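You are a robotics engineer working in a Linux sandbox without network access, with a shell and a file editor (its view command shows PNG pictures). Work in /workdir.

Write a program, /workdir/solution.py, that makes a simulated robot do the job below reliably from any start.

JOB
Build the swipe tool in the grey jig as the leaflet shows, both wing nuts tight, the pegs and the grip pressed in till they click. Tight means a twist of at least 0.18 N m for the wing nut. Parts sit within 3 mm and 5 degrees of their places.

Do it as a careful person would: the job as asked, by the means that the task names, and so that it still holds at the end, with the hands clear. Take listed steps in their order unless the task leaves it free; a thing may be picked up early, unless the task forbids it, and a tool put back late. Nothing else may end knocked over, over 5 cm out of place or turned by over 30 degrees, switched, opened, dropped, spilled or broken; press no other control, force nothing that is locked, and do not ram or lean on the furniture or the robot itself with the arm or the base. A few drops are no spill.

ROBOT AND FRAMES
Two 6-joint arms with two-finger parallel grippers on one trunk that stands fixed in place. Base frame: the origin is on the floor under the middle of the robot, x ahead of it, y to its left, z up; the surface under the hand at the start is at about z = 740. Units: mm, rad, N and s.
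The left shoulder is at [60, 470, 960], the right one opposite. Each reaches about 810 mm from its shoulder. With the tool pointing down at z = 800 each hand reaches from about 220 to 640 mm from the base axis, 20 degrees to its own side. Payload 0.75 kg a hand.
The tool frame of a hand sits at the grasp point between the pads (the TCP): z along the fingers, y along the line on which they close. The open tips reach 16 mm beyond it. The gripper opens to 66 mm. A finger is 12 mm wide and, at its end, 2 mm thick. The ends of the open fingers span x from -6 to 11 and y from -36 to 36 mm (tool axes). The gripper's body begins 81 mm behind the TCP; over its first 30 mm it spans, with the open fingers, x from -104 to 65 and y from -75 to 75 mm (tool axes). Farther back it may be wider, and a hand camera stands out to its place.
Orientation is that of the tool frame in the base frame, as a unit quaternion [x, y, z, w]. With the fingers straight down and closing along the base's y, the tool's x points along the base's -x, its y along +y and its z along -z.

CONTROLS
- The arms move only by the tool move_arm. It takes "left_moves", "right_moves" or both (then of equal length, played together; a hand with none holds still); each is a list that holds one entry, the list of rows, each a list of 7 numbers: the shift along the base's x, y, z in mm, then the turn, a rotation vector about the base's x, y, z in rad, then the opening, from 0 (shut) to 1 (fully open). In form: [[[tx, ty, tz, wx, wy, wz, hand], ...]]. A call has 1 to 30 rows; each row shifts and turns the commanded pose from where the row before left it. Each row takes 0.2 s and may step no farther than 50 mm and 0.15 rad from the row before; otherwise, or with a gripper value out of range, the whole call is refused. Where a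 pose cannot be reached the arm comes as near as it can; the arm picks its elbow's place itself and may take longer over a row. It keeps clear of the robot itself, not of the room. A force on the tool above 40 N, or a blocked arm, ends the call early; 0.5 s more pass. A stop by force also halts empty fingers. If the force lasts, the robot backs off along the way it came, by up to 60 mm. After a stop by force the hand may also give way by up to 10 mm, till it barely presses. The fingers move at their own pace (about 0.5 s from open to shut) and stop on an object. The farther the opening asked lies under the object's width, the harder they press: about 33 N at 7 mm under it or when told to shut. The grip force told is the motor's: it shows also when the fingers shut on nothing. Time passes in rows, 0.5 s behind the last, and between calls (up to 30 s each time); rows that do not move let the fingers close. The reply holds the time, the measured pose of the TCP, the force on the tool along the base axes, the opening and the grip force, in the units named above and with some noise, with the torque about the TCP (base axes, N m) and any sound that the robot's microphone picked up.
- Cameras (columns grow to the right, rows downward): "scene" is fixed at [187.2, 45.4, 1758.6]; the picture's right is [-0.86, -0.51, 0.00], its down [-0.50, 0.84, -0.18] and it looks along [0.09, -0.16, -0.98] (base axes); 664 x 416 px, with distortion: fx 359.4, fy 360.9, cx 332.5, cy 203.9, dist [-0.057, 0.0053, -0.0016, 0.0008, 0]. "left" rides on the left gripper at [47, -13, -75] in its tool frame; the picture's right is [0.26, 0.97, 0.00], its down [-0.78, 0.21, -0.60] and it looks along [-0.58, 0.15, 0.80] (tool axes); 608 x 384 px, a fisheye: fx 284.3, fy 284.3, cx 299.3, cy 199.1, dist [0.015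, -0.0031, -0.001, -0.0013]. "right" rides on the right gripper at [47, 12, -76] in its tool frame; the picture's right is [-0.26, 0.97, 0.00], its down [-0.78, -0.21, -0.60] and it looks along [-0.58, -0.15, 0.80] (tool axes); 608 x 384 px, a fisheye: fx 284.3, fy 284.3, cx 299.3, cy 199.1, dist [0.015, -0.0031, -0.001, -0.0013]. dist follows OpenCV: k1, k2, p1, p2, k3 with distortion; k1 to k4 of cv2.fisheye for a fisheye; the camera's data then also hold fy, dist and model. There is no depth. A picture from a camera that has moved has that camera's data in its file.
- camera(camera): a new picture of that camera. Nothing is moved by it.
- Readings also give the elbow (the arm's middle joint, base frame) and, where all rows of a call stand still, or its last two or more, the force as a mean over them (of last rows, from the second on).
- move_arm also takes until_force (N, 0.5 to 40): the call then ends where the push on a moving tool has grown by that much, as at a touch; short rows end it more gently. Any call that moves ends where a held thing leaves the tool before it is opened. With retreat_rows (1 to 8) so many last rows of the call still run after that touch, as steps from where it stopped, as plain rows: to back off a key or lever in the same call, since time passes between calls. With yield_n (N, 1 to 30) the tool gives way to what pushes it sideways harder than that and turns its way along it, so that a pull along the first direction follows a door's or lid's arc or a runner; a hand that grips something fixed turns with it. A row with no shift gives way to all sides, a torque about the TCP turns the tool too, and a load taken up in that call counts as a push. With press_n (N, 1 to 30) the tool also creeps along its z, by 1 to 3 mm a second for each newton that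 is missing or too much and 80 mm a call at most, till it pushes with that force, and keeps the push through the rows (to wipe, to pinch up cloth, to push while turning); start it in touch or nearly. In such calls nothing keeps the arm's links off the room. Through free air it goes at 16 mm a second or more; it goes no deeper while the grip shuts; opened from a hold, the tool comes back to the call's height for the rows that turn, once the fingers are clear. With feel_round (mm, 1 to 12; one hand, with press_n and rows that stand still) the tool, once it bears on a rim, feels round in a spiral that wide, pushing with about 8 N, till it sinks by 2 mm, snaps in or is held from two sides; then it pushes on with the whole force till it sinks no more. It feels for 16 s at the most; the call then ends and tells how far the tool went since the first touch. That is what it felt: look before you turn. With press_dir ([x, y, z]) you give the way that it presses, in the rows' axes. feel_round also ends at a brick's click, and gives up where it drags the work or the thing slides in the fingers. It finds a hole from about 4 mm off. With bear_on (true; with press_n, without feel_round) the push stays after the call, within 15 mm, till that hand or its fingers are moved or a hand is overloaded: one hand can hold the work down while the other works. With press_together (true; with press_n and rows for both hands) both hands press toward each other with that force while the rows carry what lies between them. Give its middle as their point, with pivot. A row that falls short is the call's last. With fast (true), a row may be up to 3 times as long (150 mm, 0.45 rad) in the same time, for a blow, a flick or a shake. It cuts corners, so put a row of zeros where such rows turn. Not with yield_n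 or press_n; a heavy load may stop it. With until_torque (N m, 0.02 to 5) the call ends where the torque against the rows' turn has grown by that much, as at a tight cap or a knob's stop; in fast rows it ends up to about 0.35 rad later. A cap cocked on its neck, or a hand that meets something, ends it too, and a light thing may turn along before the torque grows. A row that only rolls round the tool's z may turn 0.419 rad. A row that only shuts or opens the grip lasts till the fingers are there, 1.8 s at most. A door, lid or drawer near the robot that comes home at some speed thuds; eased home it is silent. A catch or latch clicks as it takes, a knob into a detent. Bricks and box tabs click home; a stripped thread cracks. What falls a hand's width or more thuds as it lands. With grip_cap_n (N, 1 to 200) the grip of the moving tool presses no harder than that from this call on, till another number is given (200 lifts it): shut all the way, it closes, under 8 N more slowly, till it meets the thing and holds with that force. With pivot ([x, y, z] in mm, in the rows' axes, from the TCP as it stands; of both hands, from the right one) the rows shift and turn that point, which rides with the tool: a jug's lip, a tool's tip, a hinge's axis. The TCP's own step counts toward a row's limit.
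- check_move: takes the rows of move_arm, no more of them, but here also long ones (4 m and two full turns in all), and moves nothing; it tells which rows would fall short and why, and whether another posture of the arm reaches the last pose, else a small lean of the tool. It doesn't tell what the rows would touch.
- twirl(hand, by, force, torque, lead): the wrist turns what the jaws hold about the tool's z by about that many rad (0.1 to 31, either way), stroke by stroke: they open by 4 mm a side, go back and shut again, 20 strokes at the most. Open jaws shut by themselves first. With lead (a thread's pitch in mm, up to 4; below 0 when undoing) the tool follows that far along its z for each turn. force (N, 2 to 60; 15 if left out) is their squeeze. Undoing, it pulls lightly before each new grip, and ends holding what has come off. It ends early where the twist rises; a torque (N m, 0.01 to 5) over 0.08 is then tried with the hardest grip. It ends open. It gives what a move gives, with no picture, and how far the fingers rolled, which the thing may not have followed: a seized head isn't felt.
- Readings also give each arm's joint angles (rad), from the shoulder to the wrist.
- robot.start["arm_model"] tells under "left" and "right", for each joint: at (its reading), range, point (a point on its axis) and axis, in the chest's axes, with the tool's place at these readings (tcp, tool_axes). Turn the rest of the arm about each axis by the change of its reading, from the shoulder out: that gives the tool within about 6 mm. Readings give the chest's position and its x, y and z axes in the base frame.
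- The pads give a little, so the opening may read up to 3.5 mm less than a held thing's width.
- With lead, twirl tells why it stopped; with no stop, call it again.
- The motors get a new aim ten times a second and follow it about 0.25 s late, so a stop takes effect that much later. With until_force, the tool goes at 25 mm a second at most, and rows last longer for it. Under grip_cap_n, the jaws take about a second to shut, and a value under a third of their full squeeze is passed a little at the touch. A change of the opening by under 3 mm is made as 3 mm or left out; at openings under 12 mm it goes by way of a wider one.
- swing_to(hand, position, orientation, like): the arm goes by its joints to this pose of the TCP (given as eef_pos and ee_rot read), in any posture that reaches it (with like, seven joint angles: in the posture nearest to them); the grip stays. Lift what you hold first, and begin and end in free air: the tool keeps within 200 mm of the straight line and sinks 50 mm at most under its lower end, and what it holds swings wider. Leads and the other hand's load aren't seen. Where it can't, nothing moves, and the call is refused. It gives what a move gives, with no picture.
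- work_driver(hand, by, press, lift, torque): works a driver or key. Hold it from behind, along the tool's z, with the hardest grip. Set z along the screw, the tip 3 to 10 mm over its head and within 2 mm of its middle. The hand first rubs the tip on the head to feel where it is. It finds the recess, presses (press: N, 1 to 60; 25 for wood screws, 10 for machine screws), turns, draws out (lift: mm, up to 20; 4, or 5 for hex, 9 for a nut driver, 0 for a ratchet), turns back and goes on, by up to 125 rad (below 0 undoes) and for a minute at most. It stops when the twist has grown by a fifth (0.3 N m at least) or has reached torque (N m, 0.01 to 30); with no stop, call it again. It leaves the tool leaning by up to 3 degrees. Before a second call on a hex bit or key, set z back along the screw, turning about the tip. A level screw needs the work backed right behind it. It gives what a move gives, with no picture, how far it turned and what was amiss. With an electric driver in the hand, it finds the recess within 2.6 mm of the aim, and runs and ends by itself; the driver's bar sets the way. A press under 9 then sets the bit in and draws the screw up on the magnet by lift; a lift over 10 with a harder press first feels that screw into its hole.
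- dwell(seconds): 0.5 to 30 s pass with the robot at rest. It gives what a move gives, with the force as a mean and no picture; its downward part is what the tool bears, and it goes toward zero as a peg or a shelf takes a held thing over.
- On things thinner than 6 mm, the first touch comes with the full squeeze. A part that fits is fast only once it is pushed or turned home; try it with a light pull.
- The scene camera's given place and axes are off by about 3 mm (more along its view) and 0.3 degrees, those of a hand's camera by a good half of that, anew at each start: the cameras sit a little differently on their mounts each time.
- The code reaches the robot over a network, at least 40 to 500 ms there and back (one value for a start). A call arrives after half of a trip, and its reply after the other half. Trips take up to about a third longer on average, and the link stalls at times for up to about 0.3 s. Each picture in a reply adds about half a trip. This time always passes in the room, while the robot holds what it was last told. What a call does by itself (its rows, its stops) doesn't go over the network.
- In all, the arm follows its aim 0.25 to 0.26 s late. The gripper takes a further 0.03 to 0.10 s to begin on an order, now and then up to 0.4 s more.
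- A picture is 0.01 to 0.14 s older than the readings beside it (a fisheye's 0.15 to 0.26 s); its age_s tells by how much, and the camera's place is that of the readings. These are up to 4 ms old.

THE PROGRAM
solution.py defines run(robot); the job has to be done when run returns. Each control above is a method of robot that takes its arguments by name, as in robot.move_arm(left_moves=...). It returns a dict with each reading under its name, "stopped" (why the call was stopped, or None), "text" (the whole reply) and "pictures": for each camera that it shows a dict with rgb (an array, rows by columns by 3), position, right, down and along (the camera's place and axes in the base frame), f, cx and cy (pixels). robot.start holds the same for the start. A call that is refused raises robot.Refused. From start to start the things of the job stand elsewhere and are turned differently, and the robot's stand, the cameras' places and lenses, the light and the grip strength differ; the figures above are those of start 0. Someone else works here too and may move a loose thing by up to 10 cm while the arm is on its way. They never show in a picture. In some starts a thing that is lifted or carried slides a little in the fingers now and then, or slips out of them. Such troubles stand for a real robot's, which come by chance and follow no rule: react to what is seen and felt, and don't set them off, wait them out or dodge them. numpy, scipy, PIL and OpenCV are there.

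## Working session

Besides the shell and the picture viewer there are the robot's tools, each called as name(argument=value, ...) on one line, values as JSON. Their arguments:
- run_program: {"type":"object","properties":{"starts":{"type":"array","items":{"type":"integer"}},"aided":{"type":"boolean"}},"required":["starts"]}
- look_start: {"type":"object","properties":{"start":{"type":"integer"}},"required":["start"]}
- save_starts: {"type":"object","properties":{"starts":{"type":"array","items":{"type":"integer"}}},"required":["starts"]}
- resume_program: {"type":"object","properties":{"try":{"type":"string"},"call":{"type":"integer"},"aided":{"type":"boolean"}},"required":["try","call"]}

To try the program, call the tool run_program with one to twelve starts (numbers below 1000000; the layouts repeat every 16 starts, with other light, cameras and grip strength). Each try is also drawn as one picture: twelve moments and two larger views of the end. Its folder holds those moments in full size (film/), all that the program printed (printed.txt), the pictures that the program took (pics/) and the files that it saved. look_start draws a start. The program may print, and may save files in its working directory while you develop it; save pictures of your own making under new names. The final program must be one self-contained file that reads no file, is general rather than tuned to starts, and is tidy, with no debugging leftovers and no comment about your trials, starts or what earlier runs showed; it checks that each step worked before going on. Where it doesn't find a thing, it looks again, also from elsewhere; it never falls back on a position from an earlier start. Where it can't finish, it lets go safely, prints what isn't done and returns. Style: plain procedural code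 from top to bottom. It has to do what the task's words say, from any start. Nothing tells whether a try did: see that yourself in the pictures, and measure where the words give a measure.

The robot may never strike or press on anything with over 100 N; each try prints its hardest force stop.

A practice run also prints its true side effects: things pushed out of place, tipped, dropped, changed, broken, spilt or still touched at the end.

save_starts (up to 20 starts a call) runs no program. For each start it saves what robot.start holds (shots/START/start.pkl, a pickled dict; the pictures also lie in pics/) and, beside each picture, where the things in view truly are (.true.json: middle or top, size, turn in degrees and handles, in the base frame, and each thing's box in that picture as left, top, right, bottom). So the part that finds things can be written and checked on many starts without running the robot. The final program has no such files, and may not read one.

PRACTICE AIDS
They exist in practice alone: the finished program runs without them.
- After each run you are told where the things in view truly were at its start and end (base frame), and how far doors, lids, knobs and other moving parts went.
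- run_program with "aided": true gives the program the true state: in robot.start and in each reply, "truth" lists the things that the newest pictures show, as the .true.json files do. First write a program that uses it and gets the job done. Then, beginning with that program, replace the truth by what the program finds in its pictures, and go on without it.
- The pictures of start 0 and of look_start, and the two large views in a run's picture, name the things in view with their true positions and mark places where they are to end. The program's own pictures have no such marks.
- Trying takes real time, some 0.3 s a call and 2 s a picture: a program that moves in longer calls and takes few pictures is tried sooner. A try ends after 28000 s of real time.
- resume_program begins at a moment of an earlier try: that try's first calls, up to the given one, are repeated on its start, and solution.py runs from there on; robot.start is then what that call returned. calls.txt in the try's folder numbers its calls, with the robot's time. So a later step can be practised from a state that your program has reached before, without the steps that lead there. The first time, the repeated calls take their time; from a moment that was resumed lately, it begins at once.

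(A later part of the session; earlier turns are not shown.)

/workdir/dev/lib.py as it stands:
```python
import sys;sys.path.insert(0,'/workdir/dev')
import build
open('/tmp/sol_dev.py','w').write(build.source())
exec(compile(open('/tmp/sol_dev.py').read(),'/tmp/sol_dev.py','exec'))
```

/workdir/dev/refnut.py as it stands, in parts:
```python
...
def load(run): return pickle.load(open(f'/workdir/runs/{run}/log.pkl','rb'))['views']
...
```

```bash
cd /workdir/dev; cat exp/common.py exp/e20.py; cat dbg.py; cat build.py
```

```text
class Counted:
    def __init__(self, robot, calls=0): self.r, self.calls, self.Refused, self.start = robot, calls, robot.Refused, robot.start
    def __getattr__(self, name):
        def call(**k):
            self.calls += 1
            reply = getattr(self.r, name)(**k)
            for t in reply.get('truth', []): pass
            if 'truth' in reply: self.truth = reply['truth']
            return reply
        return call
def checkpoint(name):
    robot = world.robot; d = {k: v for k, v in vars(world).items() if k not in ('robot', 'reply', 'views')}
    class P(pickle.Pickler):
        def persistent_id(self, o):
            if o is Record: return 'Record'
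            if isinstance(o, Record) and hasattr(o, 'solids'):
                for k, v in globals().items():
                    if v is o and k.isupper(): return k
    with open(f'cp_{name}.pkl', 'wb') as f: P(f).dump(d)
    print(f'== checkpoint {name} call {robot.calls} t={world.reply["time_s"]}')
def restore(blob):
    import io
    class U(pickle.Unpickler):
        def persistent_load(self, k): return globals()[k]
    vars(world).update(U(io.BytesIO(blob)).load())
def begin(robot):
    world.robot, world.jig_found, world.parts, world.furniture = Counted(robot), False, [], []
    if RESUME:
        restore(zlib.decompress(base64.b64decode(RESUME[0]))); world.robot.calls = RESUME[1]; world.reply = robot.start
        return world.arms
    start_calibration()
    world.arms = [make_arm(n, i, robot.start) for i, n in enumerate(('left', 'right'))]
    return world.arms
def truth(name=None):
    things = world.robot.camera(camera='scene')['truth']
    return [t for t in things if name is None or t['name'] == name]
def tell(*names):
    things = truth(); M = inv(truth_map(world.things, np.eye(4)))
    for t in things:
        if any(n in t['name'] for n in names): print('   truth', t['name'], apply(inv(M), t['centre']), t.get('yaw'), t.get('tilt'), {k: v for k, v in t.items() if k not in ('name', 'centre', 'size', 'yaw', 'tilt', 'box')})
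def calibrate_arm(arm):
    centre = np.array([430., 0, 760])
    for k, (yaw, lean, roll, d) in enumerate([(0, 15, 0, 290), (25, 15, 0, 230), (-40, 25, 0, 200), (-90, 10, 20, 180), (-150, -30, 0, 180), (150, -25, -10, 170), (80, 10, -25, 170), (10, 45, 0, 160), (0, 0, 0, 150), (-20, 25, 25, 150)]):
        if world.jig_found: centre = apply(jig_pose(), (-45, 0, 0))
        T = gaze(arm, centre, facing(outward(arm, centre) + yaw, lean, roll), d)
        while slack(angles_for(arm, T)) < 0:
            T[:2, 3] += 10 * unit(arm.shoulder - T[:3, 3])[:2]
            if T[0, 3] < 200: break
        else:
            travel(arm, T)
            if k < 2:
                f, world.jig_found = world.jig_found, False
                v = look(arm); world.jig_found = f; spot_jig(v); VIEWS.pop(); keep(v)
            else: v = look(arm)
            print(arm.name, k, [np.round(np.hstack(l), 2).tolist() for l in v.log], gap(T, tool(arm))[:3])
LEAFLET_ = make_shape([box((0, 6), (-215, 215), (0, 330))])
REST_ = make_shape([box((-60, 60), (-84, 84), (0, 8)), box((43, 53), (-84, 84), (0, 20)), box((-53, -43), (-84, 84), (0, 20))])
BLOCK_ = make_shape([box((-90, 90), (-62, 62), (0, 14))])
def aided_world():
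    world.things = things = truth(); M = truth_map(things, jig_pose())
    for t in things:
        flat = M @ pose(turn(Z, t.get('yaw', 0) + 90), (*t['centre'][:2], 740))
        if t['name'] in SHAPES(): world.parts.append(Record(name=t['name'], shape=SHAPES()[t['name']], pose=truth_pose(t, M), holder=None))
        if t['name'] == 'leaflet': world.furniture.append((LEAFLET_, flat @ shift(-96, 0, 0) @ spin(Y, 36)))
        if t['name'] == 'strip rest': world.furniture.append((REST_, flat))
        if t['name'] == 'parts block': world.furniture.append((BLOCK_, flat))
def guarded(f):
    import traceback
    def run(robot):
        try: f(robot)
        except Exception: print(traceback.format_exc())
        finally: dump()
    return run
def part_named(name, k=0): return [p for p in world.parts if name in p.name][k]
def refine(part, views, cov=(2, 2, 2, .04, .04, .04)):
    f = fit(views, part.shape, part.pose, np.diag(cov) ** 2)
    print('   refine', part.name, f.count, round(f.share, 2), gap(inv(part.pose) @ f.pose, np.eye(4)) * [1, 1, 1, 57, 57, 57]); part.pose = f.pose
    for v in views: VIEWS[v.index]['fits'] = [(part.name, f.pose)]
    return f
def watch(arm, point, yaws=(0,), leans=(20,), d=130):
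    views = []
    for yaw, lean in zip(yaws, leans):
        for extra in (0, 10, 20, 30, 40):
            T = gaze(arm, point, facing(outward(arm, point) + yaw, lean + extra), d)
            if ease(arm, T[None], arm.width, obstacles())[0] > 3:
                travel(arm, T); views.append(look(arm)); break
    return views
def F(arm): r = world.reply; return np.array(r.get(arm.name + '_mean force', r[arm.name + '_wrist_force']))
def rel(part): return gap(inv(paddle_pose()) @ where(part), np.eye(4)) * [1, 1, 1, 57.3, 57.3, 57.3]
def choose(arms, part, grasps, cost, goals, opening, release):
    best = []
    for arm in arms:
        a = ease(arm, part.pose @ grasps, opening, obstacles([part]))
        for goal in goals:
            b = ease(arm, goal @ grasps, release, obstacles([part]))
            score = np.minimum(np.minimum(a, b), 1.0) * 10 + 20 * np.minimum(slack(angles_for(arm, goal @ grasps)), .2) + 10 * np.minimum(slack(angles_for(arm, part.pose @ grasps)), .2) - cost
            k = score.argmax(); best.append((score[k], a[k], b[k], k, arm, goal))
    return max(best, key=lambda b: b[0])
def pick(arm, part, grasp, opening, force):
    set_fingers(arm, opening)
    T = part.pose @ grasp
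    travel(arm, raised(T, 35)); land(arm, raised(T, 22), tolerance=1.2, tries=3); v = look(arm)
    e = land(arm, T, tolerance=0.8, tries=4)
    w = set_fingers(arm, 0, force, rows=8)
    print('   picked', part.name, 'err', round(e, 2), 'width', w, 'grip', world.reply[arm.name + '_grip_force'])
    part.in_hand, part.holder, arm.held = inv(tool(arm)) @ part.pose, arm, part
    part.in_hand[1, 3] = inv(grasp)[1, 3]
    move(arm, raised(T, 35), 12)
def release(arm, opening):
    part = arm.held; part.pose, part.holder, arm.held = where(part), None, None
    set_fingers(arm, opening)
def do_strips(left):
    for name, z, x, w, force in (('sheet', 0, 16, 56, 10), ('rubber', 2, 0, 20, 15), ('bar', 5, 0, 22, 25)):
        part = part_named(name); world.tag = name
        set_fingers(left, 66)
        refine(part, watch(left, part.pose[:3, 3], (30, -60, 100), (15, 15, 0), 150))
        opts = [(h, l) for h in (90, -90) for l in range(-45, 56, 5)]
        thick = part.shape.boxes[0][0][2]
        grasps = np.array([reaching((x, 0, thick), h, l, 4.5 + thick) for h, l in opts])
        goals = [paddle_pose() @ shift(0, 0, z + 8) @ spin(Z, a) for a in ((0,) if name == 'sheet' else (0, 180))]
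        s, a, b, k, arm, goal = choose([left], part, grasps, np.array([abs(l - 10) * .05 for h, l in opts]), goals, min(66, w + 16), w + 6)
        print(name, opts[k], s, a, b); goal = inv(paddle_pose()) @ goal
        pick(arm, part, grasps[k], min(66, w + 16), force)
        see_in_hand(arm, (1, 1.5, 1.5, .03, .03, .02)); sp = (.5, .7, .7, .02, .02, .01)
        at = lambda h: paddle_pose() @ raised(goal, h - z - 8) @ inv(part.in_hand)
        travel(arm, at(55)); see_in_hand(arm, sp)
        move(arm, at(36), 10); see_in_hand(arm, sp)
        for n, off in enumerate([(0, 0), (0, 0), (.7, 0), (-.7, 0), (0, .7), (0, -.7)]):
            e = land(arm, shift(*off, 0) @ at(27.5), part.in_hand[:3, 3], 0.6)
            print('  over', round(e, 2), rel(part), 'bias', arm.bias * [1, 1, 1, 1e3, 1e3, 1e3])
            d = sink(arm, 6.5); print('  down', round(d, 1), rel(part), F(arm)); see_in_hand(arm, sp)
            if rel(part)[2] < 23: break
        sink(arm, rel(part)[2] - z - 8); print('  low', rel(part), F(arm))
        release(arm, min(66, w + 8)); move(arm, raised(tool(arm), 50)); tell(name, 'paddle')
        part.pose = paddle_pose() @ raised(goal, -8)
        if name == 'sheet': part.pose = part.pose @ shift(15, 0, 0) @ spin(Y, 12) @ shift(-15, 0, 0)
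        else: part_named('sheet').pose = paddle_pose()
        checkpoint(name + '_on')
    park(left)
def said(r):
    return [l for l in r.text.split('\n') if l and not any(l.startswith(k) for k in ('time_s','left_','right_','chest','right j','left j'))]
def nut_truth():
    for c in ('scene', 'right', 'left'):
        for t in world.robot.camera(camera=c)['truth']:
            if t['name'] == 'wing nut' and t['centre'][2] > 770: return t
def twist(arm):
    return round(float(np.array(world.reply[arm.name + '_torque']) @ tool(arm)[:3, 2]), 3)
def near_truth(name, point):
    for c in ('scene', 'right', 'left'):
        for t in world.robot.camera(camera=c)['truth']:
            if t['name'] == name and np.linalg.norm(np.array(t['centre'][:2]) - point[:2]) < 30: return t['centre'], t.get('tilt'), t['foot_top_z']
def push(arm, force, point=FINGERTIP):
    J = jacobian(arm, apply(tool(arm), point))
    return J.T @ np.r_[0, 0, -force, 0, 0, 0] / (np.array([95, 290, 260, 12, 12, 10]) * 1e3)
@guarded
def run(robot):
    left, right = begin(robot)
    arm = right; world.tag = 'peg'
    part_named('nut', 0).pose = paddle_pose() @ shift(0, -STUD, 18) @ spin(Z, 140)
    part = part_named('peg', 0)
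    refine(part, watch(arm, apply(part.pose, (0, 0, 9)), (0, -70, 70), (15, 25, 25), 115), (1.5, 1.5, 1.5, .03, .03, .001))
    opts = [(h, l, z) for h in (0, 180) for l in range(-60, 61, 5) for z in (13, 16)]
    grasps = np.array([grasp_at((0, 0, z), h, l, 4) for h, l, z in opts])
    goals = [paddle_pose() @ shift(0, -PEG_HOLE, 1) @ spin(Z, a) for a in range(0, 360, 10)]
    s, a, b, k, arm, goal = choose([arm], part, grasps, np.array([abs(l) * .05 for h, l, s in opts]), goals, 28, 22)
    print('peg', opts[k], s, a, b); goal = inv(paddle_pose()) @ goal
    pick(arm, part, grasps[k], 28, 200)
    see_in_hand(arm, (1, 1, 1, .02, .08, .001)); sp = (.5, .5, .5, .01, .04, .001)
    at = lambda h: paddle_pose() @ raised(goal, h - 1) @ inv(part.in_hand)
    travel(arm, at(40)); see_in_hand(arm, sp)
    land(arm, at(12), part.in_hand[:3, 3], 1); see_in_hand(arm, sp); P = at(0) @ part.in_hand[:, 3]
    world.goal = goal; checkpoint('peg_over')
    e = land(arm, at(10), apply(part.in_hand, (0, 0, -8)), 0.4); print('  over', round(e, 2), rel(part), near_truth(part.name, P))
    for n in range(8):
        r = send(arm, [raised(arm.command, -3)] * 2); see_in_hand(arm, sp); print('  down', rel(part), F(arm), said(r), near_truth(part.name, P))
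        if F(arm)[2] > 22: break
    checkpoint('peg_down')
    release(arm, 24); look(arm); move(arm, raised(tool(arm), 40)); look(arm); print(near_truth(part.name, P))
    set_fingers(arm, 0, 20)
    R = facing(outward(arm, P[:3]), 15); T = pose(R, P[:3] + 32 * Z - R @ FINGERTIP)
    travel(arm, raised(T, 20)); land(arm, T, FINGERTIP, .7)
    for n in range(10):
        r = send(arm, [raised(arm.command, -3)] * 2); print('  press', apply(inv(paddle_pose()) @ tool(arm), FINGERTIP), F(arm), said(r), near_truth(part.name, P))
        if F(arm)[2] > 32: break
    move(arm, raised(tool(arm), 40)); part.pose = paddle_pose() @ raised(goal, -1); checkpoint('peg_in')
    world.tag = 'grip'; part = part_named('grip'); set_fingers(arm, 66)
    refine(part, watch(arm, apply(part.pose, (0, 0, 9)), (0, -70, 70), (15, 25, 25), 140), (2, 2, 1.5, .03, .03, .03))
    opts = [(h, l) for h in (0, 180) for l in range(-45, 46, 5)]
    grasps = np.array([grasp_at((0, 0, 8), h, l, 4) for h, l in opts])
    goals = [paddle_pose() @ shift(-90, 0, 1) @ spin(Z, a) for a in (0, 180)]
    s, a, b, k, arm, goal = choose([arm], part, grasps, np.array([abs(l - 15) * .05 for h, l in opts]), goals, 42, 34)
    print('grip', opts[k], s, a, b); goal = inv(paddle_pose()) @ goal
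    pick(arm, part, grasps[k], 42, 200)
    see_in_hand(arm, (1, 1, 1, .02, .03, .01)); sp = (.5, .5, .5, .01, .02, .005)
    travel(arm, at(40)); see_in_hand(arm, sp)
    land(arm, at(12), part.in_hand[:3, 3], 1); see_in_hand(arm, sp); P = at(0) @ part.in_hand[:, 3]
    world.goal = goal; checkpoint('grip_over')
    e = land(arm, at(10), part.in_hand[:3, 3], 0.4); print('  over', round(e, 2), rel(part), near_truth(part.name, P))
    for n in range(8):
        r = send(arm, [raised(arm.command, -3)] * 2); see_in_hand(arm, sp); print('  down', rel(part), F(arm), said(r), near_truth(part.name, P))
        if F(arm)[2] > 22: break
    checkpoint('grip_down')
    release(arm, 36); look(arm); move(arm, raised(tool(arm), 40)); look(arm); print(near_truth(part.name, P))
import pickle, time, json, base64, zlib
np.set_printoptions(precision=2, suppress=True, linewidth=200)
TRACE, VIEWS = [], []
def trace(arm, rows, reply):
    TRACE.append(dict(arm=arm.name, rows=rows, command=arm.command.copy(), aim=arm.aim.copy(), way=arm.way.copy(), droop=arm.droop.copy(), play=arm.play.copy(),
                      reading=arm.reading.copy(), tool=tool(arm), reply={k: v for k, v in reply.items() if k != 'pictures'}))
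def keep(view):
    d = {k: v for k, v in vars(view).items() if k not in ('arm', 'rgb', 'covers')}
    d.update(name=view.arm.name, jpg=cv2.imencode('.png', view.rgb.astype(np.uint8))[1], paddle=paddle_pose(), call=len(TRACE), tag=getattr(world, 'tag', ''))
    view.index = len(VIEWS)
    VIEWS.append(d)
def dump():
    st = dict(state=world.state, covariance=world.covariance, arms=[{k: v for k, v in vars(a).items() if k != 'held'} for a in world.arms], things=getattr(world, 'things', None))
    pickle.dump(dict(trace=TRACE, views=VIEWS, **st), open('log.pkl', 'wb'))
def load_view(d):
    v = Record(**d); v.rgb = cv2.imdecode(d['jpg'], 1).astype(np.float32); v.covers = []
    return v
def canvas(view, s=2):
    return cv2.resize(view.rgb[..., ::-1].clip(0, 255).astype(np.uint8), None, fx=s, fy=s, interpolation=cv2.INTER_CUBIC)
def dots(im, uv, s=2, col=(0, 255, 0), r=10):
    for p in (uv + .5) * s - .5:
        if np.abs(p).max() < 9000: cv2.circle(im, (int(round(p[0] * 16)), int(round(p[1] * 16))), r, col, -1, cv2.LINE_AA, 4)
    return im
def overlay(view, items, s=2, im=None):
    im = canvas(view, s) if im is None else im
    for k, (shape, T) in enumerate(items):
        dots(im, edge_geometry(view, T, visible_edges(view, shape, T))[0], s, [(0, 255, 0), (255, 0, 255), (255, 255, 0), (0, 0, 255)][k % 4])
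    return im
def crop(im, view, point, s, half):
    c = ((pixels(view, np.array(point, float)) + .5) * s).astype(int)
    return cv2.getRectSubPix(im, (2 * half, 2 * half), (float(c[0]) - .5, float(c[1]) - .5))
def tile(ims, cols):
    ims = list(ims)
    while len(ims) % cols: ims.append(ims[0] * 0)
    return np.vstack([np.hstack(ims[k:k + cols]) for k in range(0, len(ims), cols)])
SHAPES = lambda: {'swipe sheet': SHEET, 'rubber strip': RUBBER, 'clamp bar': BAR, 'wing nut': NUT, 'guide peg': PEG, 'teal grip': GRIP}
def truth_map(things, J):
    c = [t for t in things if t['name'] == 'swipe paddle'][0]['centre']
    return J @ shift(-(round((c[0] + 67.5 - 445.5) / 50) * 50 + 445.5), -(round((c[1] - 25) / 50) * 50 + 25), -760)
def truth_pose(t, M):
    T, n, tilt = M @ pose(turn(Z, t['yaw']), t['centre']), t['name'], t.get('tilt', 0)
    if n == 'swipe sheet': return T @ spin(Z, 90) @ shift(-16, 0, -1)
    if n == 'rubber strip': return T @ spin(Z, 90) @ shift(0, 0, -1.5)
    if n == 'clamp bar': return T @ spin(Z, 90) @ shift(0, 0, -3)
    if n == 'wing nut': return T @ spin(X, tilt) @ spin(Z, 90) @ shift(0, 0, -9)
    if n == 'guide peg': return T @ spin(Y, tilt) @ shift(0, 0, -8)
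    if n == 'teal grip': return T @ spin(Z, 90) @ shift(0, 0, -4)
    return T
import sys,glob,os,re
def resume():
    if len(sys.argv)<4: return 'RESUME = None'
    import zlib,base64
    folder=glob.glob('/workdir/runs/'+sys.argv[2]+'*')[0]
    call=int(re.findall(r'== checkpoint %s call (\d+)'%sys.argv[3],open(folder+'/printed.txt').read())[-1])
    print('resume',os.path.basename(folder),'call',call)
    return 'RESUME = %r, %d'%(base64.b64encode(zlib.compress(open(folder+'/cp_%s.pkl'%sys.argv[3],'rb').read())).decode(),call)
def source(exp=None,final=False,upto='99'):
    d=os.path.dirname(os.path.abspath(__file__))
    parts=[open(f).read().strip('\n') for f in sorted(glob.glob(d+'/src/*.py')) if os.path.basename(f)[:2]<=upto]
    if not final: parts.insert(2,open(d+'/dbg.py').read())
    if exp: parts.append(resume());parts.append(open(d+'/exp/common.py').read());parts.append(open(d+'/exp/'+exp+'.py').read())
    s='\n\n\n'.join(parts)+'\n'
    if final: s=''.join(l for l in s.splitlines(True) if '# DBG' not in l)
    return s
if __name__=='__main__':
    a=sys.argv[1] if len(sys.argv)>1 else None
    s=source(None,True) if a=='final' else source(a)
    compile(s,'solution.py','exec');open('/workdir/solution.py','w').write(s);print(len(s.splitlines()),'lines')
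```

```bash
cd /workdir/dev; cat exp/e16.py exp/e19.py; cat show.py; cat refnut.py; cat ../runs/022_start0/printed.txt; cat ../runs/022_start0/calls.txt | tail -20
```

```text
def place_bar(left):
    name, z, x, w, force = 'bar', 5, 0, 22, 25
    part = part_named(name); world.tag = name
    set_fingers(left, 66)
    refine(part, watch(left, part.pose[:3, 3], (30, -60, 100), (15, 15, 0), 150))
    opts = [(h, l) for h in (90, -90) for l in range(-45, 56, 5)]
    thick = part.shape.boxes[0][0][2]
    grasps = np.array([reaching((x, 0, thick), h, l, 4.5 + thick) for h, l in opts])
    goals = [paddle_pose() @ shift(0, 0, z + 8) @ spin(Z, a) for a in (0, 180)]
    s, a, b, k, arm, goal = choose([left], part, grasps, np.array([abs(l - 10) * .05 for h, l in opts]), goals, min(66, w + 16), w + 6)
    goal = inv(paddle_pose()) @ goal
    pick(arm, part, grasps[k], min(66, w + 16), force)
    see_in_hand(arm, (1, 1.5, 1.5, .03, .03, .02)); sp = (.5, .7, .7, .02, .02, .01)
    at = lambda h: paddle_pose() @ raised(goal, h - z - 8) @ inv(part.in_hand)
    travel(arm, at(55)); see_in_hand(arm, sp)
    land(arm, at(28), part.in_hand[:3, 3], 1); see_in_hand(arm, sp)
    for n, off in enumerate([(0, 0), (0, 0), (.7, 0), (-.7, 0), (0, .7), (0, -.7)]):
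        c = world.robot.calls
        e = land(arm, shift(*off, 0) @ at(27), part.in_hand[:3, 3], 0.45)
        print('  over', world.robot.calls - c, round(e, 2), rel(part), 'bias', arm.bias * [1, 1, 1, 1e3, 1e3, 1e3])
        d = sink(arm, 4); print('  down', round(d, 1), rel(part), F(arm))
        d = sink(arm, 4); print('  down', round(d, 1), rel(part), F(arm)); see_in_hand(arm, sp)
        if rel(part)[2] < 21.5: break
    sink(arm, rel(part)[2] - z - 8); print('  low', rel(part), F(arm))
    release(arm, min(66, w + 8)); move(arm, raised(tool(arm), 50)); tell(name, 'paddle')
    part.pose = paddle_pose() @ raised(goal, -8)
    park(left)
@guarded
def run(robot):
    left, right = begin(robot)
    left.landings = right.landings = 0
    place_bar(left)
    checkpoint('strips')
    arm = right; world.tag = 'nut'
    part = part_named('nut', 0)
    refine(part, watch(arm, apply(part.pose, (0, 0, 9)), (0, -70, 70), (15, 25, 25), 115), (1.5, 1.5, 1.5, .03, .03, .03))
    opts = [(h, l, s) for h in (0, 180) for l in range(-60, 61, 5) for s in (-1.5, 0, 1.5)]
    grasps = np.array([grasp_at((0, 0, 13), h, l, 3.5, s) for h, l, s in opts])
    goals = [paddle_pose() @ shift(0, -STUD, 22) @ spin(Z, a) for a in range(0, 180, 10)]
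    s, a, b, k, arm, goal = choose([arm], part, grasps, np.array([abs(s) * .2 + (l < 0) * 3 for h, l, s in opts]), goals, 44, 38)
    print('nut', opts[k], s, a, b); goal = inv(paddle_pose()) @ goal
    pick(arm, part, grasps[k], 44, 20)
    see_in_hand(arm, (1, 1, 1, .04, .06, .04)); sp = (.5, .5, .5, .02, .04, .02)
    at = lambda h: paddle_pose() @ raised(goal, h - 22) @ inv(part.in_hand)
    travel(arm, at(55)); see_in_hand(arm, sp)
    land(arm, at(28), part.in_hand[:3, 3], 1); see_in_hand(arm, sp); tell('nut')
    world.goal = goal
    checkpoint('nut_over')
    e = land(arm, at(27), part.in_hand[:3, 3], 0.4); print('  over', round(e, 2), rel(part))
    for n in range(3):
        d = sink(arm, 4); print('  down', round(d, 1), rel(part), F(arm)); see_in_hand(arm, sp); tell('nut')
    checkpoint('nut_down')
    release(arm, 42); look(arm); tell('nut')
    move(arm, raised(tool(arm), 40)); look(arm); tell('nut')
    checkpoint('released')
def torque(arm): return np.array(world.reply[arm.name + '_torque'])
def plan_stroke(arm, nut, leans, most):
    orbit = np.array([nut.pose @ spin(Z, -a) for a in range(0, most + 1, 5)]); options = []
    for heading in (0, 180, *range(70, 111, 10), *range(250, 291, 10)):
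        for lean in leans:
            grasp = grasp_at((0, 0, 12.3), heading, lean, 3.5) if heading % 180 == 0 else grasp_at((0, 0, 6.5), heading, lean, 3 + (45 - lean) / 25)
            a = angles_for(arm, orbit @ grasp)
            ok = (slack(a) > 0.03) & np.r_[True, abs(np.diff(a, axis=0)).max(1) < 0.3]
            n = np.r_[ok, False].argmin()
            options.append((5 * (n - 1) - .1 * lean - .5 * abs(wrap(heading, 90)) - 5 * (heading % 180 != 0), 5 * (n - 1), heading, lean, grasp))
    return max(options, key=lambda o: o[0])[1:]
@guarded
def run(robot):
    left, right = begin(robot); t0 = time.time()
    arm = right; world.tag = 'orbit'
    part = part_named('nut', 0); part.pose = paddle_pose() @ shift(0, -STUD, 18) @ spin(Z, 140); total = 0
    for stroke in range(24):
        late = total > 1500
        span, heading, lean, grasp = plan_stroke(arm, part, (25,) if late else (0,), 90 if late else 300)
        set_fingers(arm, 44 if heading % 180 == 0 else 28)
        travel(arm, raised(part.pose @ grasp, 25))
        v = look(arm); f = fit([v], NUT, part.pose, np.diag([.4, .4, .5, .003, .003, .15]) ** 2); VIEWS[-1]['fits'] = [(part.name, f.pose)]
        d = gap(inv(part.pose) @ f.pose, np.eye(4)) * [1, 1, 1, 57, 57, 57]; r = inv(paddle_pose()) @ f.pose
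        part.pose = paddle_pose() @ shift(0, -STUD, r[2, 3]) @ spin(Z, bearing(r[:, 0]))
        print(stroke, 'total', round(total), 'heading', heading, lean, 'span', round(span), 'fit', f.count, round(f.share, 2), d, 'z', round(r[2, 3], 2), v.log, 'paddle', world.state[PADDLE_STATES] * [1, 1, 57])
        T = part.pose @ grasp
        land(arm, raised(T, 12), PAD, 1.0); sink(arm, 12, 12)
        w = set_fingers(arm, 0, 200, 5); T0 = tool(arm); axis = shift(*part.pose[:3, 3])
        print('    width', w, gap(T0, T)[:3], 'torque', torque(arm), F(arm))
        if total > 1900: checkpoint(f'grip{stroke}')
        n = 6 if total > 1900 else 1
        for k in range(n):
            path = [angles_for(arm, raised(axis @ spin(Z, -b) @ inv(axis) @ T0, -1)) for b in np.linspace(k * span / n, (k + 1) * span / n, 1 + int(np.ceil(span / n / 7)))[1:]]
            res = drive(arm, np.array(path), learn=False); t = nut_truth() or {}
            turned = (k + 1) * span / n; turned -= np.degrees(gap(tool(arm), axis @ spin(Z, -turned) @ inv(axis) @ T0)[5])
            print('    turned', round(turned, 1), 'of', round((k + 1) * span / n), 'nut', t.get('yaw'), t.get('foot_top_z'), t.get('tilt'), 'off', gap(tool(arm), axis @ spin(Z, -turned) @ inv(axis) @ T0)[:3], 'torque', torque(arm), F(arm), arm.width, said(res))
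            if abs(torque(arm)[2]) > 1.3: break
        part.pose = part.pose @ spin(Z, -turned) @ shift(0, 0, -turned / 360); total += turned
        set_fingers(arm, 44 if heading % 180 == 0 else 28); move(arm, raised(tool(arm), 25), 13)
        if k < n - 1 or total > 2900: break
    print(nut_truth(), time.time() - t0); tell('paddle', 'bar')
import sys,glob
exec(open('/workdir/dev/lib.py').read())
L=pickle.load(open(glob.glob('/workdir/runs/'+sys.argv[1]+'*')[0]+'/log.pkl','rb'))
V=L['views']
if len(sys.argv)==2:
    print(' '.join(f"{k}:{v['name'][0]}/{v['tag']}" for k,v in enumerate(V)));sys.exit()
ks=eval('np.r_['+sys.argv[2]+']'); s=float(sys.argv[3]) if len(sys.argv)>3 else 1; half=int(sys.argv[4]) if len(sys.argv)>4 else 0
world.parts=[];ims=[]
for k in ks:
    v=load_view(V[k]); v.covers=finger_covers(v); fits=V[k].get('fits',[])
    im=overlay(v,[(SHAPES()[n],T) for n,T in fits],s)
    if half:
        p=apply(v.paddle,eval(sys.argv[5])) if len(sys.argv)>5 else apply(fits[0][1],(0,0,6)) if fits else apply(v.paddle,(0,0,15))
        im=crop(im,v,p,s,half)
    cv2.putText(im,f"{k} {v.name[0]} {v.tag}",(4,16),0,.55,(0,255,255),1,cv2.LINE_AA); ims.append(im)
cv2.imwrite('/tmp/m.png',tile(ims,max(1,min(len(ims),1850//ims[0].shape[1]))))
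exec(open('/workdir/dev/lib.py').read())
world.parts=[]
def load(run): return pickle.load(open(f'/workdir/runs/{run}/log.pkl','rb'))['views']
groups=[]
for run in ('013_start0','016_start0','014_start0'):
    V=load(run); last=None
    for k,d in enumerate(V):
        if d.get('fits') and d['fits'][0][0]=='wing nut':
            v=load_view(d); v.covers=finger_covers(v); T=d['fits'][0][1]
            if last is not None and np.allclose(T,last): groups[-1][0].append(v)
            else: groups.append([[v],T])
            last=T
groups=[g for k,g in enumerate(groups) if len(g[0])>1 or k%2==1]
V=load('016_start0')+load('017_start0')[:2]
vs=[load_view(d) for d in V[-4:]]
for v in vs: v.covers=finger_covers(v)
groups.append([vs[:2],vs[0].paddle@shift(0,-36,18)@spin(Z,140)]); groups.append([vs[2:],vs[2].paddle@shift(0,-36,18)@spin(Z,140)])
def shape(p):
    boss = np.vstack([circle((0, 0, 0), p['rb']), circle((0, 0, p['hb']), p['rt'])])
    profile = ((5.5, p['z0']), (p['y1'], p['z1']), (16, p['z2']), (p['y3'], 18), (p['y4'], 18), (5.5, p['z5']))
    solids = [boss] + [np.array([(x, y * s, z) for y, z in profile for x in (-p['t'], p['t'])]) for s in (-1, 1)]
    return make_shape(solids, np.vstack([hull_edges(points, 1.0, crease=70) for points in solids]+[hole((0,0,p['hb']),p['bore'],(1,0,0))]))
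def cost(p,update=False):
    S=shape(p); c=n=0
    for g in groups:
        f=fit(g[0],S,g[1],np.diag([.7,.7,.7,.04,.04,.04])**2)
        if update: g[1]=f.pose
        for v in g[0]:
            E=visible_edges(v,S,f.pose); uv,nn,_=edge_geometry(v,f.pose,E); o,s=find_edges(v,E[:,17:],uv,nn,1.0)
            c+=np.where(s>3,1-np.exp(-o**2/1.2),.8).sum(); n+=len(o)
    return c/n
p=dict(rb=7,hb=8,rt=6.25,z0=2,y1=13,z1=5.5,z2=12.5,y3=15,y4=10.3,z5=7,t=1.4,bore=3)
for g in groups: g[1]=g[1]@shift(0,0,.8)
best=cost(p,True); print(len(groups),best)
for step in (.6,.4,.25,.15):
    best=cost(p,True)
    for k in p:
        for s in (-step,step):
            q=dict(p); q[k]+=s; c=cost(q)
            if c<best: best,p=c,q; break
    print(round(best,3),{k:round(v,2) for k,v in p.items()})
S=shape(p); ims=[]
for g in groups:
    for v in g[0][:3]: ims.append(crop(overlay(v,[(S,g[1])],4),v,apply(g[1],(0,0,10)),4,230))
cv2.imwrite('/tmp/m.png',tile(ims[-12:],4))
   refine guide peg 96 0.36 [ 0.39  1.26  0.53 -0.37 -1.43  0.  ]
peg (0, 20, 13) 0.09488481965758089 -0.2857490341320412 2.2716898009964805
Traceback (most recent call last):
  File "solution.py", line 992, in run
    try: f(robot)
         ~^^^^^^^
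  File "solution.py", line 1092, in run
    pick(arm, part, grasps[k], 28, 200)
    ~~~~^^^^^^^^^^^^^^^^^^^^^^^^^^^^^^^
  File "solution.py", line 1024, in pick
    travel(arm, raised(T, 35)); land(arm, raised(T, 22), tolerance=1.2, tries=3); v = look(arm)
    ~~~~~~^^^^^^^^^^^^^^^^^^^^
  File "solution.py", line 880, in travel
    raise Failed(f"the {arm.name} arm was stopped on its way")
<run_path>.Failed: the right arm was stopped on its way

181 356.6 s move_arm
182 356.8 s camera
183 357.1 s camera
184 358.6 s move_arm
185 358.8 s camera
186 359.1 s camera
187 360.4 s move_arm
188 360.6 s camera
189 360.9 s camera
190 366.4 s move_arm
191 366.6 s camera
192 372.2 s move_arm
193 372.4 s camera
194 379.2 s move_arm
195 382.2 s move_arm
196 382.4 s camera
197 384.7 s move_arm
198 388.9 s move_arm
199 395.6 s move_arm
200 398.2 s move_arm
```

View /workdir/runs/022_start0/film.png

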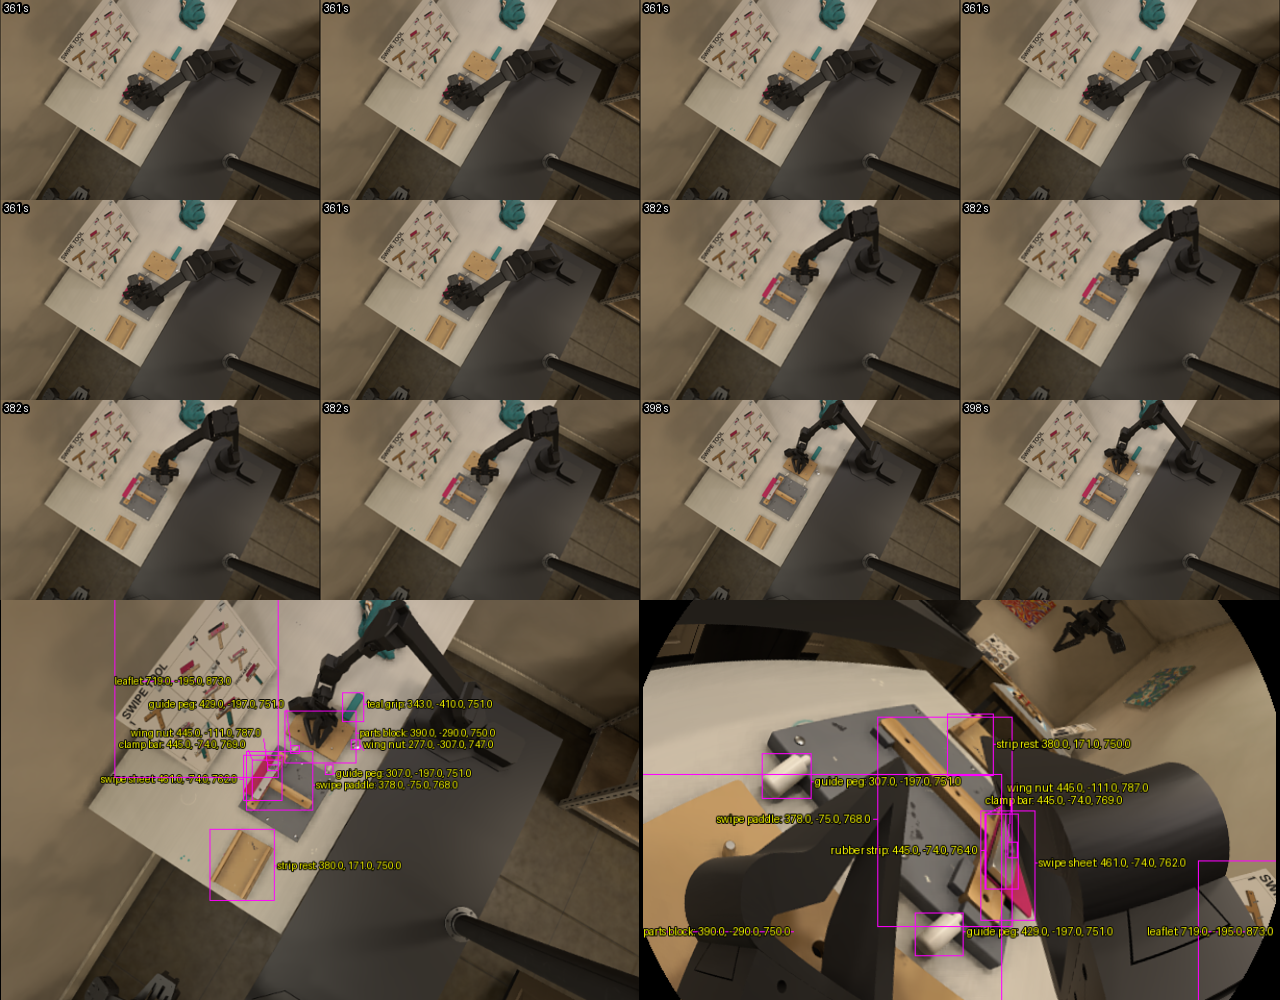

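```bash
cd /workdir/dev; python3 - <<'E'
import json,glob
for n in range(16):
    seen={}
    for f in sorted(glob.glob(f'/workdir/shots/{n}/pics/*.true.json')):
        for t in json.load(open(f))['things']:
            seen[(t['name'],tuple(t['centre']))]=t
    print('---',n)
    for k,t in sorted(seen.items()):
        if t['name'] in('wing nut','guide peg','teal grip','parts block','swipe paddle','strip rest','leaflet'):
            print('  ',t['name'][:11].ljust(11),t['centre'],t.get('yaw'),t.get('tilt'), t.get('foot_top_z'))
E
```

```text
--- 0
   guide peg   [307.0, -197.0, 751.0] -95.0 111 [739.0, 764.0]
   guide peg   [429.0, -197.0, 751.0] -105.0 110 [739.0, 763.0]
   leaflet     [719.0, -195.0, 873.0] -90.0 0 [740.0, 1005.0]
   parts block [390.0, -290.0, 750.0] -90.0 0 [740.0, 761.0]
   strip rest  [380.0, 171.0, 750.0] -88.0 0 [740.0, 760.0]
   swipe paddl [378.0, -75.0, 768.0] -90.0 0 [752.0, 785.0]
   teal grip   [343.0, -410.0, 751.0] 0.0 0 [740.0, 761.0]
   wing nut    [277.0, -307.0, 747.0] -32.0 90 [740.0, 754.0]
   wing nut    [328.0, -292.0, 761.0] -179.0 90 [754.0, 768.0]
--- 1
   guide peg   [444.0, -266.0, 747.0] 3.0 90 [740.0, 754.0]
   guide peg   [470.0, -172.0, 747.0] -7.0 90 [740.0, 754.0]
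   leaflet     [696.0, 192.0, 873.0] -91.0 0 [740.0, 1005.0]
   parts block [368.0, -133.0, 750.0] -106.0 0 [740.0, 761.0]
   strip rest  [389.0, 294.0, 750.0] -86.0 0 [740.0, 760.0]
   swipe paddl [428.0, 75.0, 768.0] -90.0 0 [752.0, 785.0]
   teal grip   [574.0, -204.0, 751.0] 112.0 0 [740.0, 762.0]
   wing nut    [334.0, -65.0, 761.0] -140.0 90 [754.0, 768.0]
   wing nut    [588.0, -126.0, 747.0] 88.0 90 [740.0, 754.0]
--- 2
   guide peg   [468.0, -418.0, 747.0] 151.0 90 [740.0, 754.0]
   guide peg   [688.0, -291.0, 747.0] 89.0 90 [740.0, 754.0]
   parts block [588.0, -302.0, 750.0] -87.0 0 [740.0, 761.0]
   strip rest  [475.0, 156.0, 750.0] -94.0 0 [740.0, 760.0]
   swipe paddl [528.0, -75.0, 768.0] -90.0 0 [752.0, 785.0]
   teal grip   [618.0, -224.0, 750.0] -87.0 34 [734.0, 766.0]
   wing nut    [397.0, -281.0, 747.0] 126.0 90 [740.0, 754.0]
   wing nut    [426.0, -366.0, 747.0] -127.0 90 [740.0, 754.0]
--- 3
   guide peg   [296.0, -293.0, 747.0] -52.0 90 [740.0, 754.0]
   guide peg   [597.0, -205.0, 747.0] -14.0 90 [740.0, 754.0]
   leaflet     [704.0, 46.0, 873.0] -87.0 0 [740.0, 1005.0]
   parts block [440.0, -240.0, 750.0] -90.0 0 [740.0, 761.0]
   strip rest  [487.0, 190.0, 750.0] -86.0 0 [740.0, 760.0]
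   swipe paddl [428.0, -25.0, 768.0] -90.0 0 [752.0, 785.0]
   teal grip   [293.0, -75.0, 751.0] 165.0 0 [740.0, 761.0]
   wing nut    [322.0, -236.0, 747.0] -84.0 90 [740.0, 754.0]
   wing nut    [425.0, -373.0, 747.0] -155.0 90 [740.0, 754.0]
--- 4
   guide peg   [617.0, -266.0, 747.0] -73.0 90 [740.0, 754.0]
   guide peg   [627.0, -308.0, 747.0] -156.0 90 [740.0, 754.0]
   parts block [490.0, -290.0, 750.0] -90.0 0 [740.0, 761.0]
   strip rest  [463.0, 164.0, 750.0] -101.0 0 [740.0, 760.0]
   swipe paddl [478.0, -75.0, 768.0] -90.0 0 [752.0, 785.0]
   teal grip   [339.0, -362.0, 751.0] 162.0 0 [740.0, 761.0]
   wing nut    [349.0, -184.0, 747.0] 88.0 90 [740.0, 754.0]
   wing nut    [596.0, -378.0, 747.0] 159.0 90 [740.0, 754.0]
--- 5
   guide peg   [567.0, -54.0, 747.0] 54.0 90 [740.0, 754.0]
   guide peg   [572.0, -416.0, 747.0] 33.0 90 [740.0, 754.0]
   parts block [440.0, -340.0, 750.0] -90.0 0 [740.0, 761.0]
   strip rest  [475.0, 122.0, 750.0] -88.0 0 [740.0, 760.0]
   swipe paddl [428.0, -125.0, 768.0] -90.0 0 [752.0, 785.0]
   teal grip   [587.0, -228.0, 751.0] 93.0 0 [740.0, 761.0]
   wing nut    [452.0, -255.0, 747.0] -117.0 90 [740.0, 754.0]
   wing nut    [554.0, -380.0, 747.0] -149.0 90 [740.0, 754.0]
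--- 6
   guide peg   [293.0, -92.0, 747.0] 81.0 90 [740.0, 754.0]
   guide peg   [564.0, -151.0, 747.0] 79.0 90 [740.0, 754.0]
   leaflet     [729.0, -6.0, 873.0] -85.0 0 [740.0, 1005.0]
   parts block [433.0, -138.0, 750.0] -88.0 0 [740.0, 761.0]
   strip rest  [490.0, 308.0, 750.0] -83.0 0 [740.0, 760.0]
   swipe paddl [427.0, 75.0, 768.0] -90.0 0 [752.0, 785.0]
   teal grip   [271.0, 2.0, 751.0] -176.0 0 [740.0, 761.0]
   wing nut    [321.0, 210.0, 747.0] -87.0 90 [740.0, 754.0]
   wing nut    [535.0, -83.0, 747.0] 131.0 90 [740.0, 754.0]
--- 7
   guide peg   [297.0, -219.0, 747.0] -65.0 90 [740.0, 754.0]
   guide peg   [572.0, -89.0, 747.0] 180.0 90 [740.0, 754.0]
   parts block [423.0, -233.0, 750.0] -85.0 0 [740.0, 761.0]
   strip rest  [487.0, 186.0, 750.0] -90.0 0 [740.0, 760.0]
   swipe paddl [428.0, -25.0, 768.0] -90.0 0 [752.0, 785.0]
   teal grip   [668.0, -279.0, 751.0] -145.0 0 [740.0, 761.0]
   wing nut    [342.0, -308.0, 751.0] 114.0 57 [733.0, 769.0]
   wing nut    [437.0, -335.0, 747.0] -116.0 90 [740.0, 754.0]
--- 8
   guide peg   [308.0, -335.0, 747.0] 30.0 90 [740.0, 754.0]
   guide peg   [526.0, -394.0, 747.0] 161.0 90 [740.0, 754.0]
   parts block [439.0, -298.0, 750.0] -94.0 0 [740.0, 761.0]
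   strip rest  [335.0, 142.0, 750.0] -86.0 0 [740.0, 760.0]
   swipe paddl [428.0, -75.0, 768.0] -90.0 0 [752.0, 785.0]
   teal grip   [555.0, -11.0, 750.0] 10.0 34 [734.0, 766.0]
   wing nut    [297.0, -138.0, 747.0] -91.0 90 [740.0, 754.0]
   wing nut    [552.0, -272.0, 747.0] 131.0 90 [740.0, 754.0]
--- 9
   guide peg   [302.0, -218.0, 747.0] -67.0 90 [740.0, 754.0]
   guide peg   [358.0, -301.0, 747.0] -68.0 90 [740.0, 754.0]
   leaflet     [655.0, 94.0, 873.0] -85.0 0 [740.0, 1005.0]
   parts block [437.0, -228.0, 750.0] -94.0 0 [740.0, 761.0]
   strip rest  [390.0, 201.0, 750.0] -87.0 0 [740.0, 760.0]
   swipe paddl [428.0, -25.0, 768.0] -90.0 0 [752.0, 785.0]
   teal grip   [647.0, -258.0, 751.0] 5.0 0 [740.0, 761.0]
   wing nut    [395.0, -368.0, 747.0] 82.0 90 [740.0, 754.0]
   wing nut    [475.0, -157.0, 746.0] -177.0 118 [735.0, 756.0]
--- 10
   guide peg   [523.0, -97.0, 747.0] -99.0 90 [739.0, 755.0]
   guide peg   [605.0, -61.0, 747.0] -159.0 90 [740.0, 754.0]
   parts block [490.0, -190.0, 750.0] -90.0 0 [740.0, 761.0]
   strip rest  [460.0, 258.0, 750.0] -77.0 0 [740.0, 760.0]
   swipe paddl [478.0, 25.0, 768.0] -90.0 0 [752.0, 785.0]
   teal grip   [332.0, -151.0, 751.0] -118.0 0 [740.0, 762.0]
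   wing nut    [424.0, -119.0, 749.0] 114.0 79 [733.0, 766.0]
   wing nut    [489.0, -275.0, 747.0] -20.0 90 [740.0, 754.0]
--- 11
   guide peg   [405.0, -315.0, 747.0] 101.0 90 [740.0, 754.0]
   guide peg   [577.0, -292.0, 747.0] 63.0 90 [740.0, 754.0]
   parts block [490.0, -190.0, 750.0] -90.0 0 [740.0, 761.0]
   strip rest  [462.0, 268.0, 750.0] -76.0 0 [740.0, 760.0]
   swipe paddl [478.0, 25.0, 768.0] -90.0 0 [752.0, 785.0]
   teal grip   [445.0, -299.0, 753.0] -2.0 5 [739.0, 768.0]
   wing nut    [335.0, -67.0, 747.0] 7.0 90 [740.0, 754.0]
   wing nut    [633.0, -50.0, 747.0] 141.0 90 [740.0, 754.0]
--- 12
   guide peg   [551.0, -288.0, 747.0] -84.0 90 [740.0, 754.0]
   guide peg   [625.0, -240.0, 747.0] -168.0 90 [740.0, 754.0]
   parts block [464.0, -183.0, 750.0] -84.0 0 [740.0, 761.0]
   strip rest  [477.0, 251.0, 750.0] -80.0 0 [740.0, 760.0]
   swipe paddl [478.0, 25.0, 768.0] -90.0 0 [752.0, 785.0]
   teal grip   [372.0, -295.0, 754.0] -17.0 5 [738.0, 769.0]
   wing nut    [517.0, -124.0, 760.0] -25.0 118 [749.0, 770.0]
   wing nut    [590.0, -80.0, 748.0] -33.0 78 [733.0, 763.0]
--- 13
   guide peg   [339.0, -202.0, 747.0] 35.0 90 [740.0, 754.0]
   guide peg   [384.0, -168.0, 747.0] -84.0 90 [740.0, 754.0]
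   parts block [490.0, -190.0, 750.0] -90.0 0 [740.0, 761.0]
   strip rest  [450.0, 263.0, 750.0] -103.0 0 [740.0, 760.0]
   swipe paddl [478.0, 25.0, 768.0] -90.0 0 [752.0, 785.0]
   teal grip   [489.0, -319.0, 751.0] 100.0 0 [740.0, 761.0]
   wing nut    [356.0, -85.0, 747.0] -115.0 90 [740.0, 754.0]
   wing nut    [391.0, -229.0, 750.0] -160.0 93 [735.0, 765.0]
--- 14
   guide peg   [300.0, -266.0, 747.0] 18.0 90 [740.0, 754.0]
   guide peg   [550.0, -79.0, 747.0] 31.0 90 [740.0, 754.0]
   parts block [440.0, -340.0, 750.0] -90.0 0 [740.0, 761.0]
   strip rest  [456.0, 108.0, 750.0] -77.0 0 [740.0, 760.0]
   swipe paddl [428.0, -125.0, 768.0] -90.0 0 [752.0, 785.0]
   teal grip   [390.0, -497.0, 751.0] 58.0 0 [740.0, 761.0]
   wing nut    [328.0, -425.0, 747.0] -19.0 90 [740.0, 754.0]
   wing nut    [556.0, -306.0, 747.0] -170.0 90 [740.0, 754.0]
--- 15
   guide peg   [559.0, -214.0, 747.0] -9.0 90 [740.0, 754.0]
   guide peg   [572.0, -287.0, 747.0] -151.0 90 [740.0, 754.0]
   leaflet     [721.0, 36.0, 873.0] -90.0 0 [740.0, 1005.0]
   parts block [416.0, -259.0, 750.0] -88.0 0 [740.0, 761.0]
   strip rest  [407.0, 224.0, 750.0] -91.0 0 [740.0, 760.0]
   swipe paddl [428.0, -25.0, 768.0] -90.0 0 [752.0, 785.0]
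   teal grip   [298.0, -257.0, 754.0] 49.0 7 [738.0, 770.0]
   wing nut    [505.0, -312.0, 761.0] -144.0 90 [754.0, 768.0]
   wing nut    [590.0, -98.0, 747.0] -122.0 90 [740.0, 754.0]
```

```bash
cd /workdir/dev; python3 show.py 022; rm -f /tmp/m.png; python3 show.py 022 0,1,2 3 300
```

```text
0:r/peg 1:r/peg 2:r/peg
```

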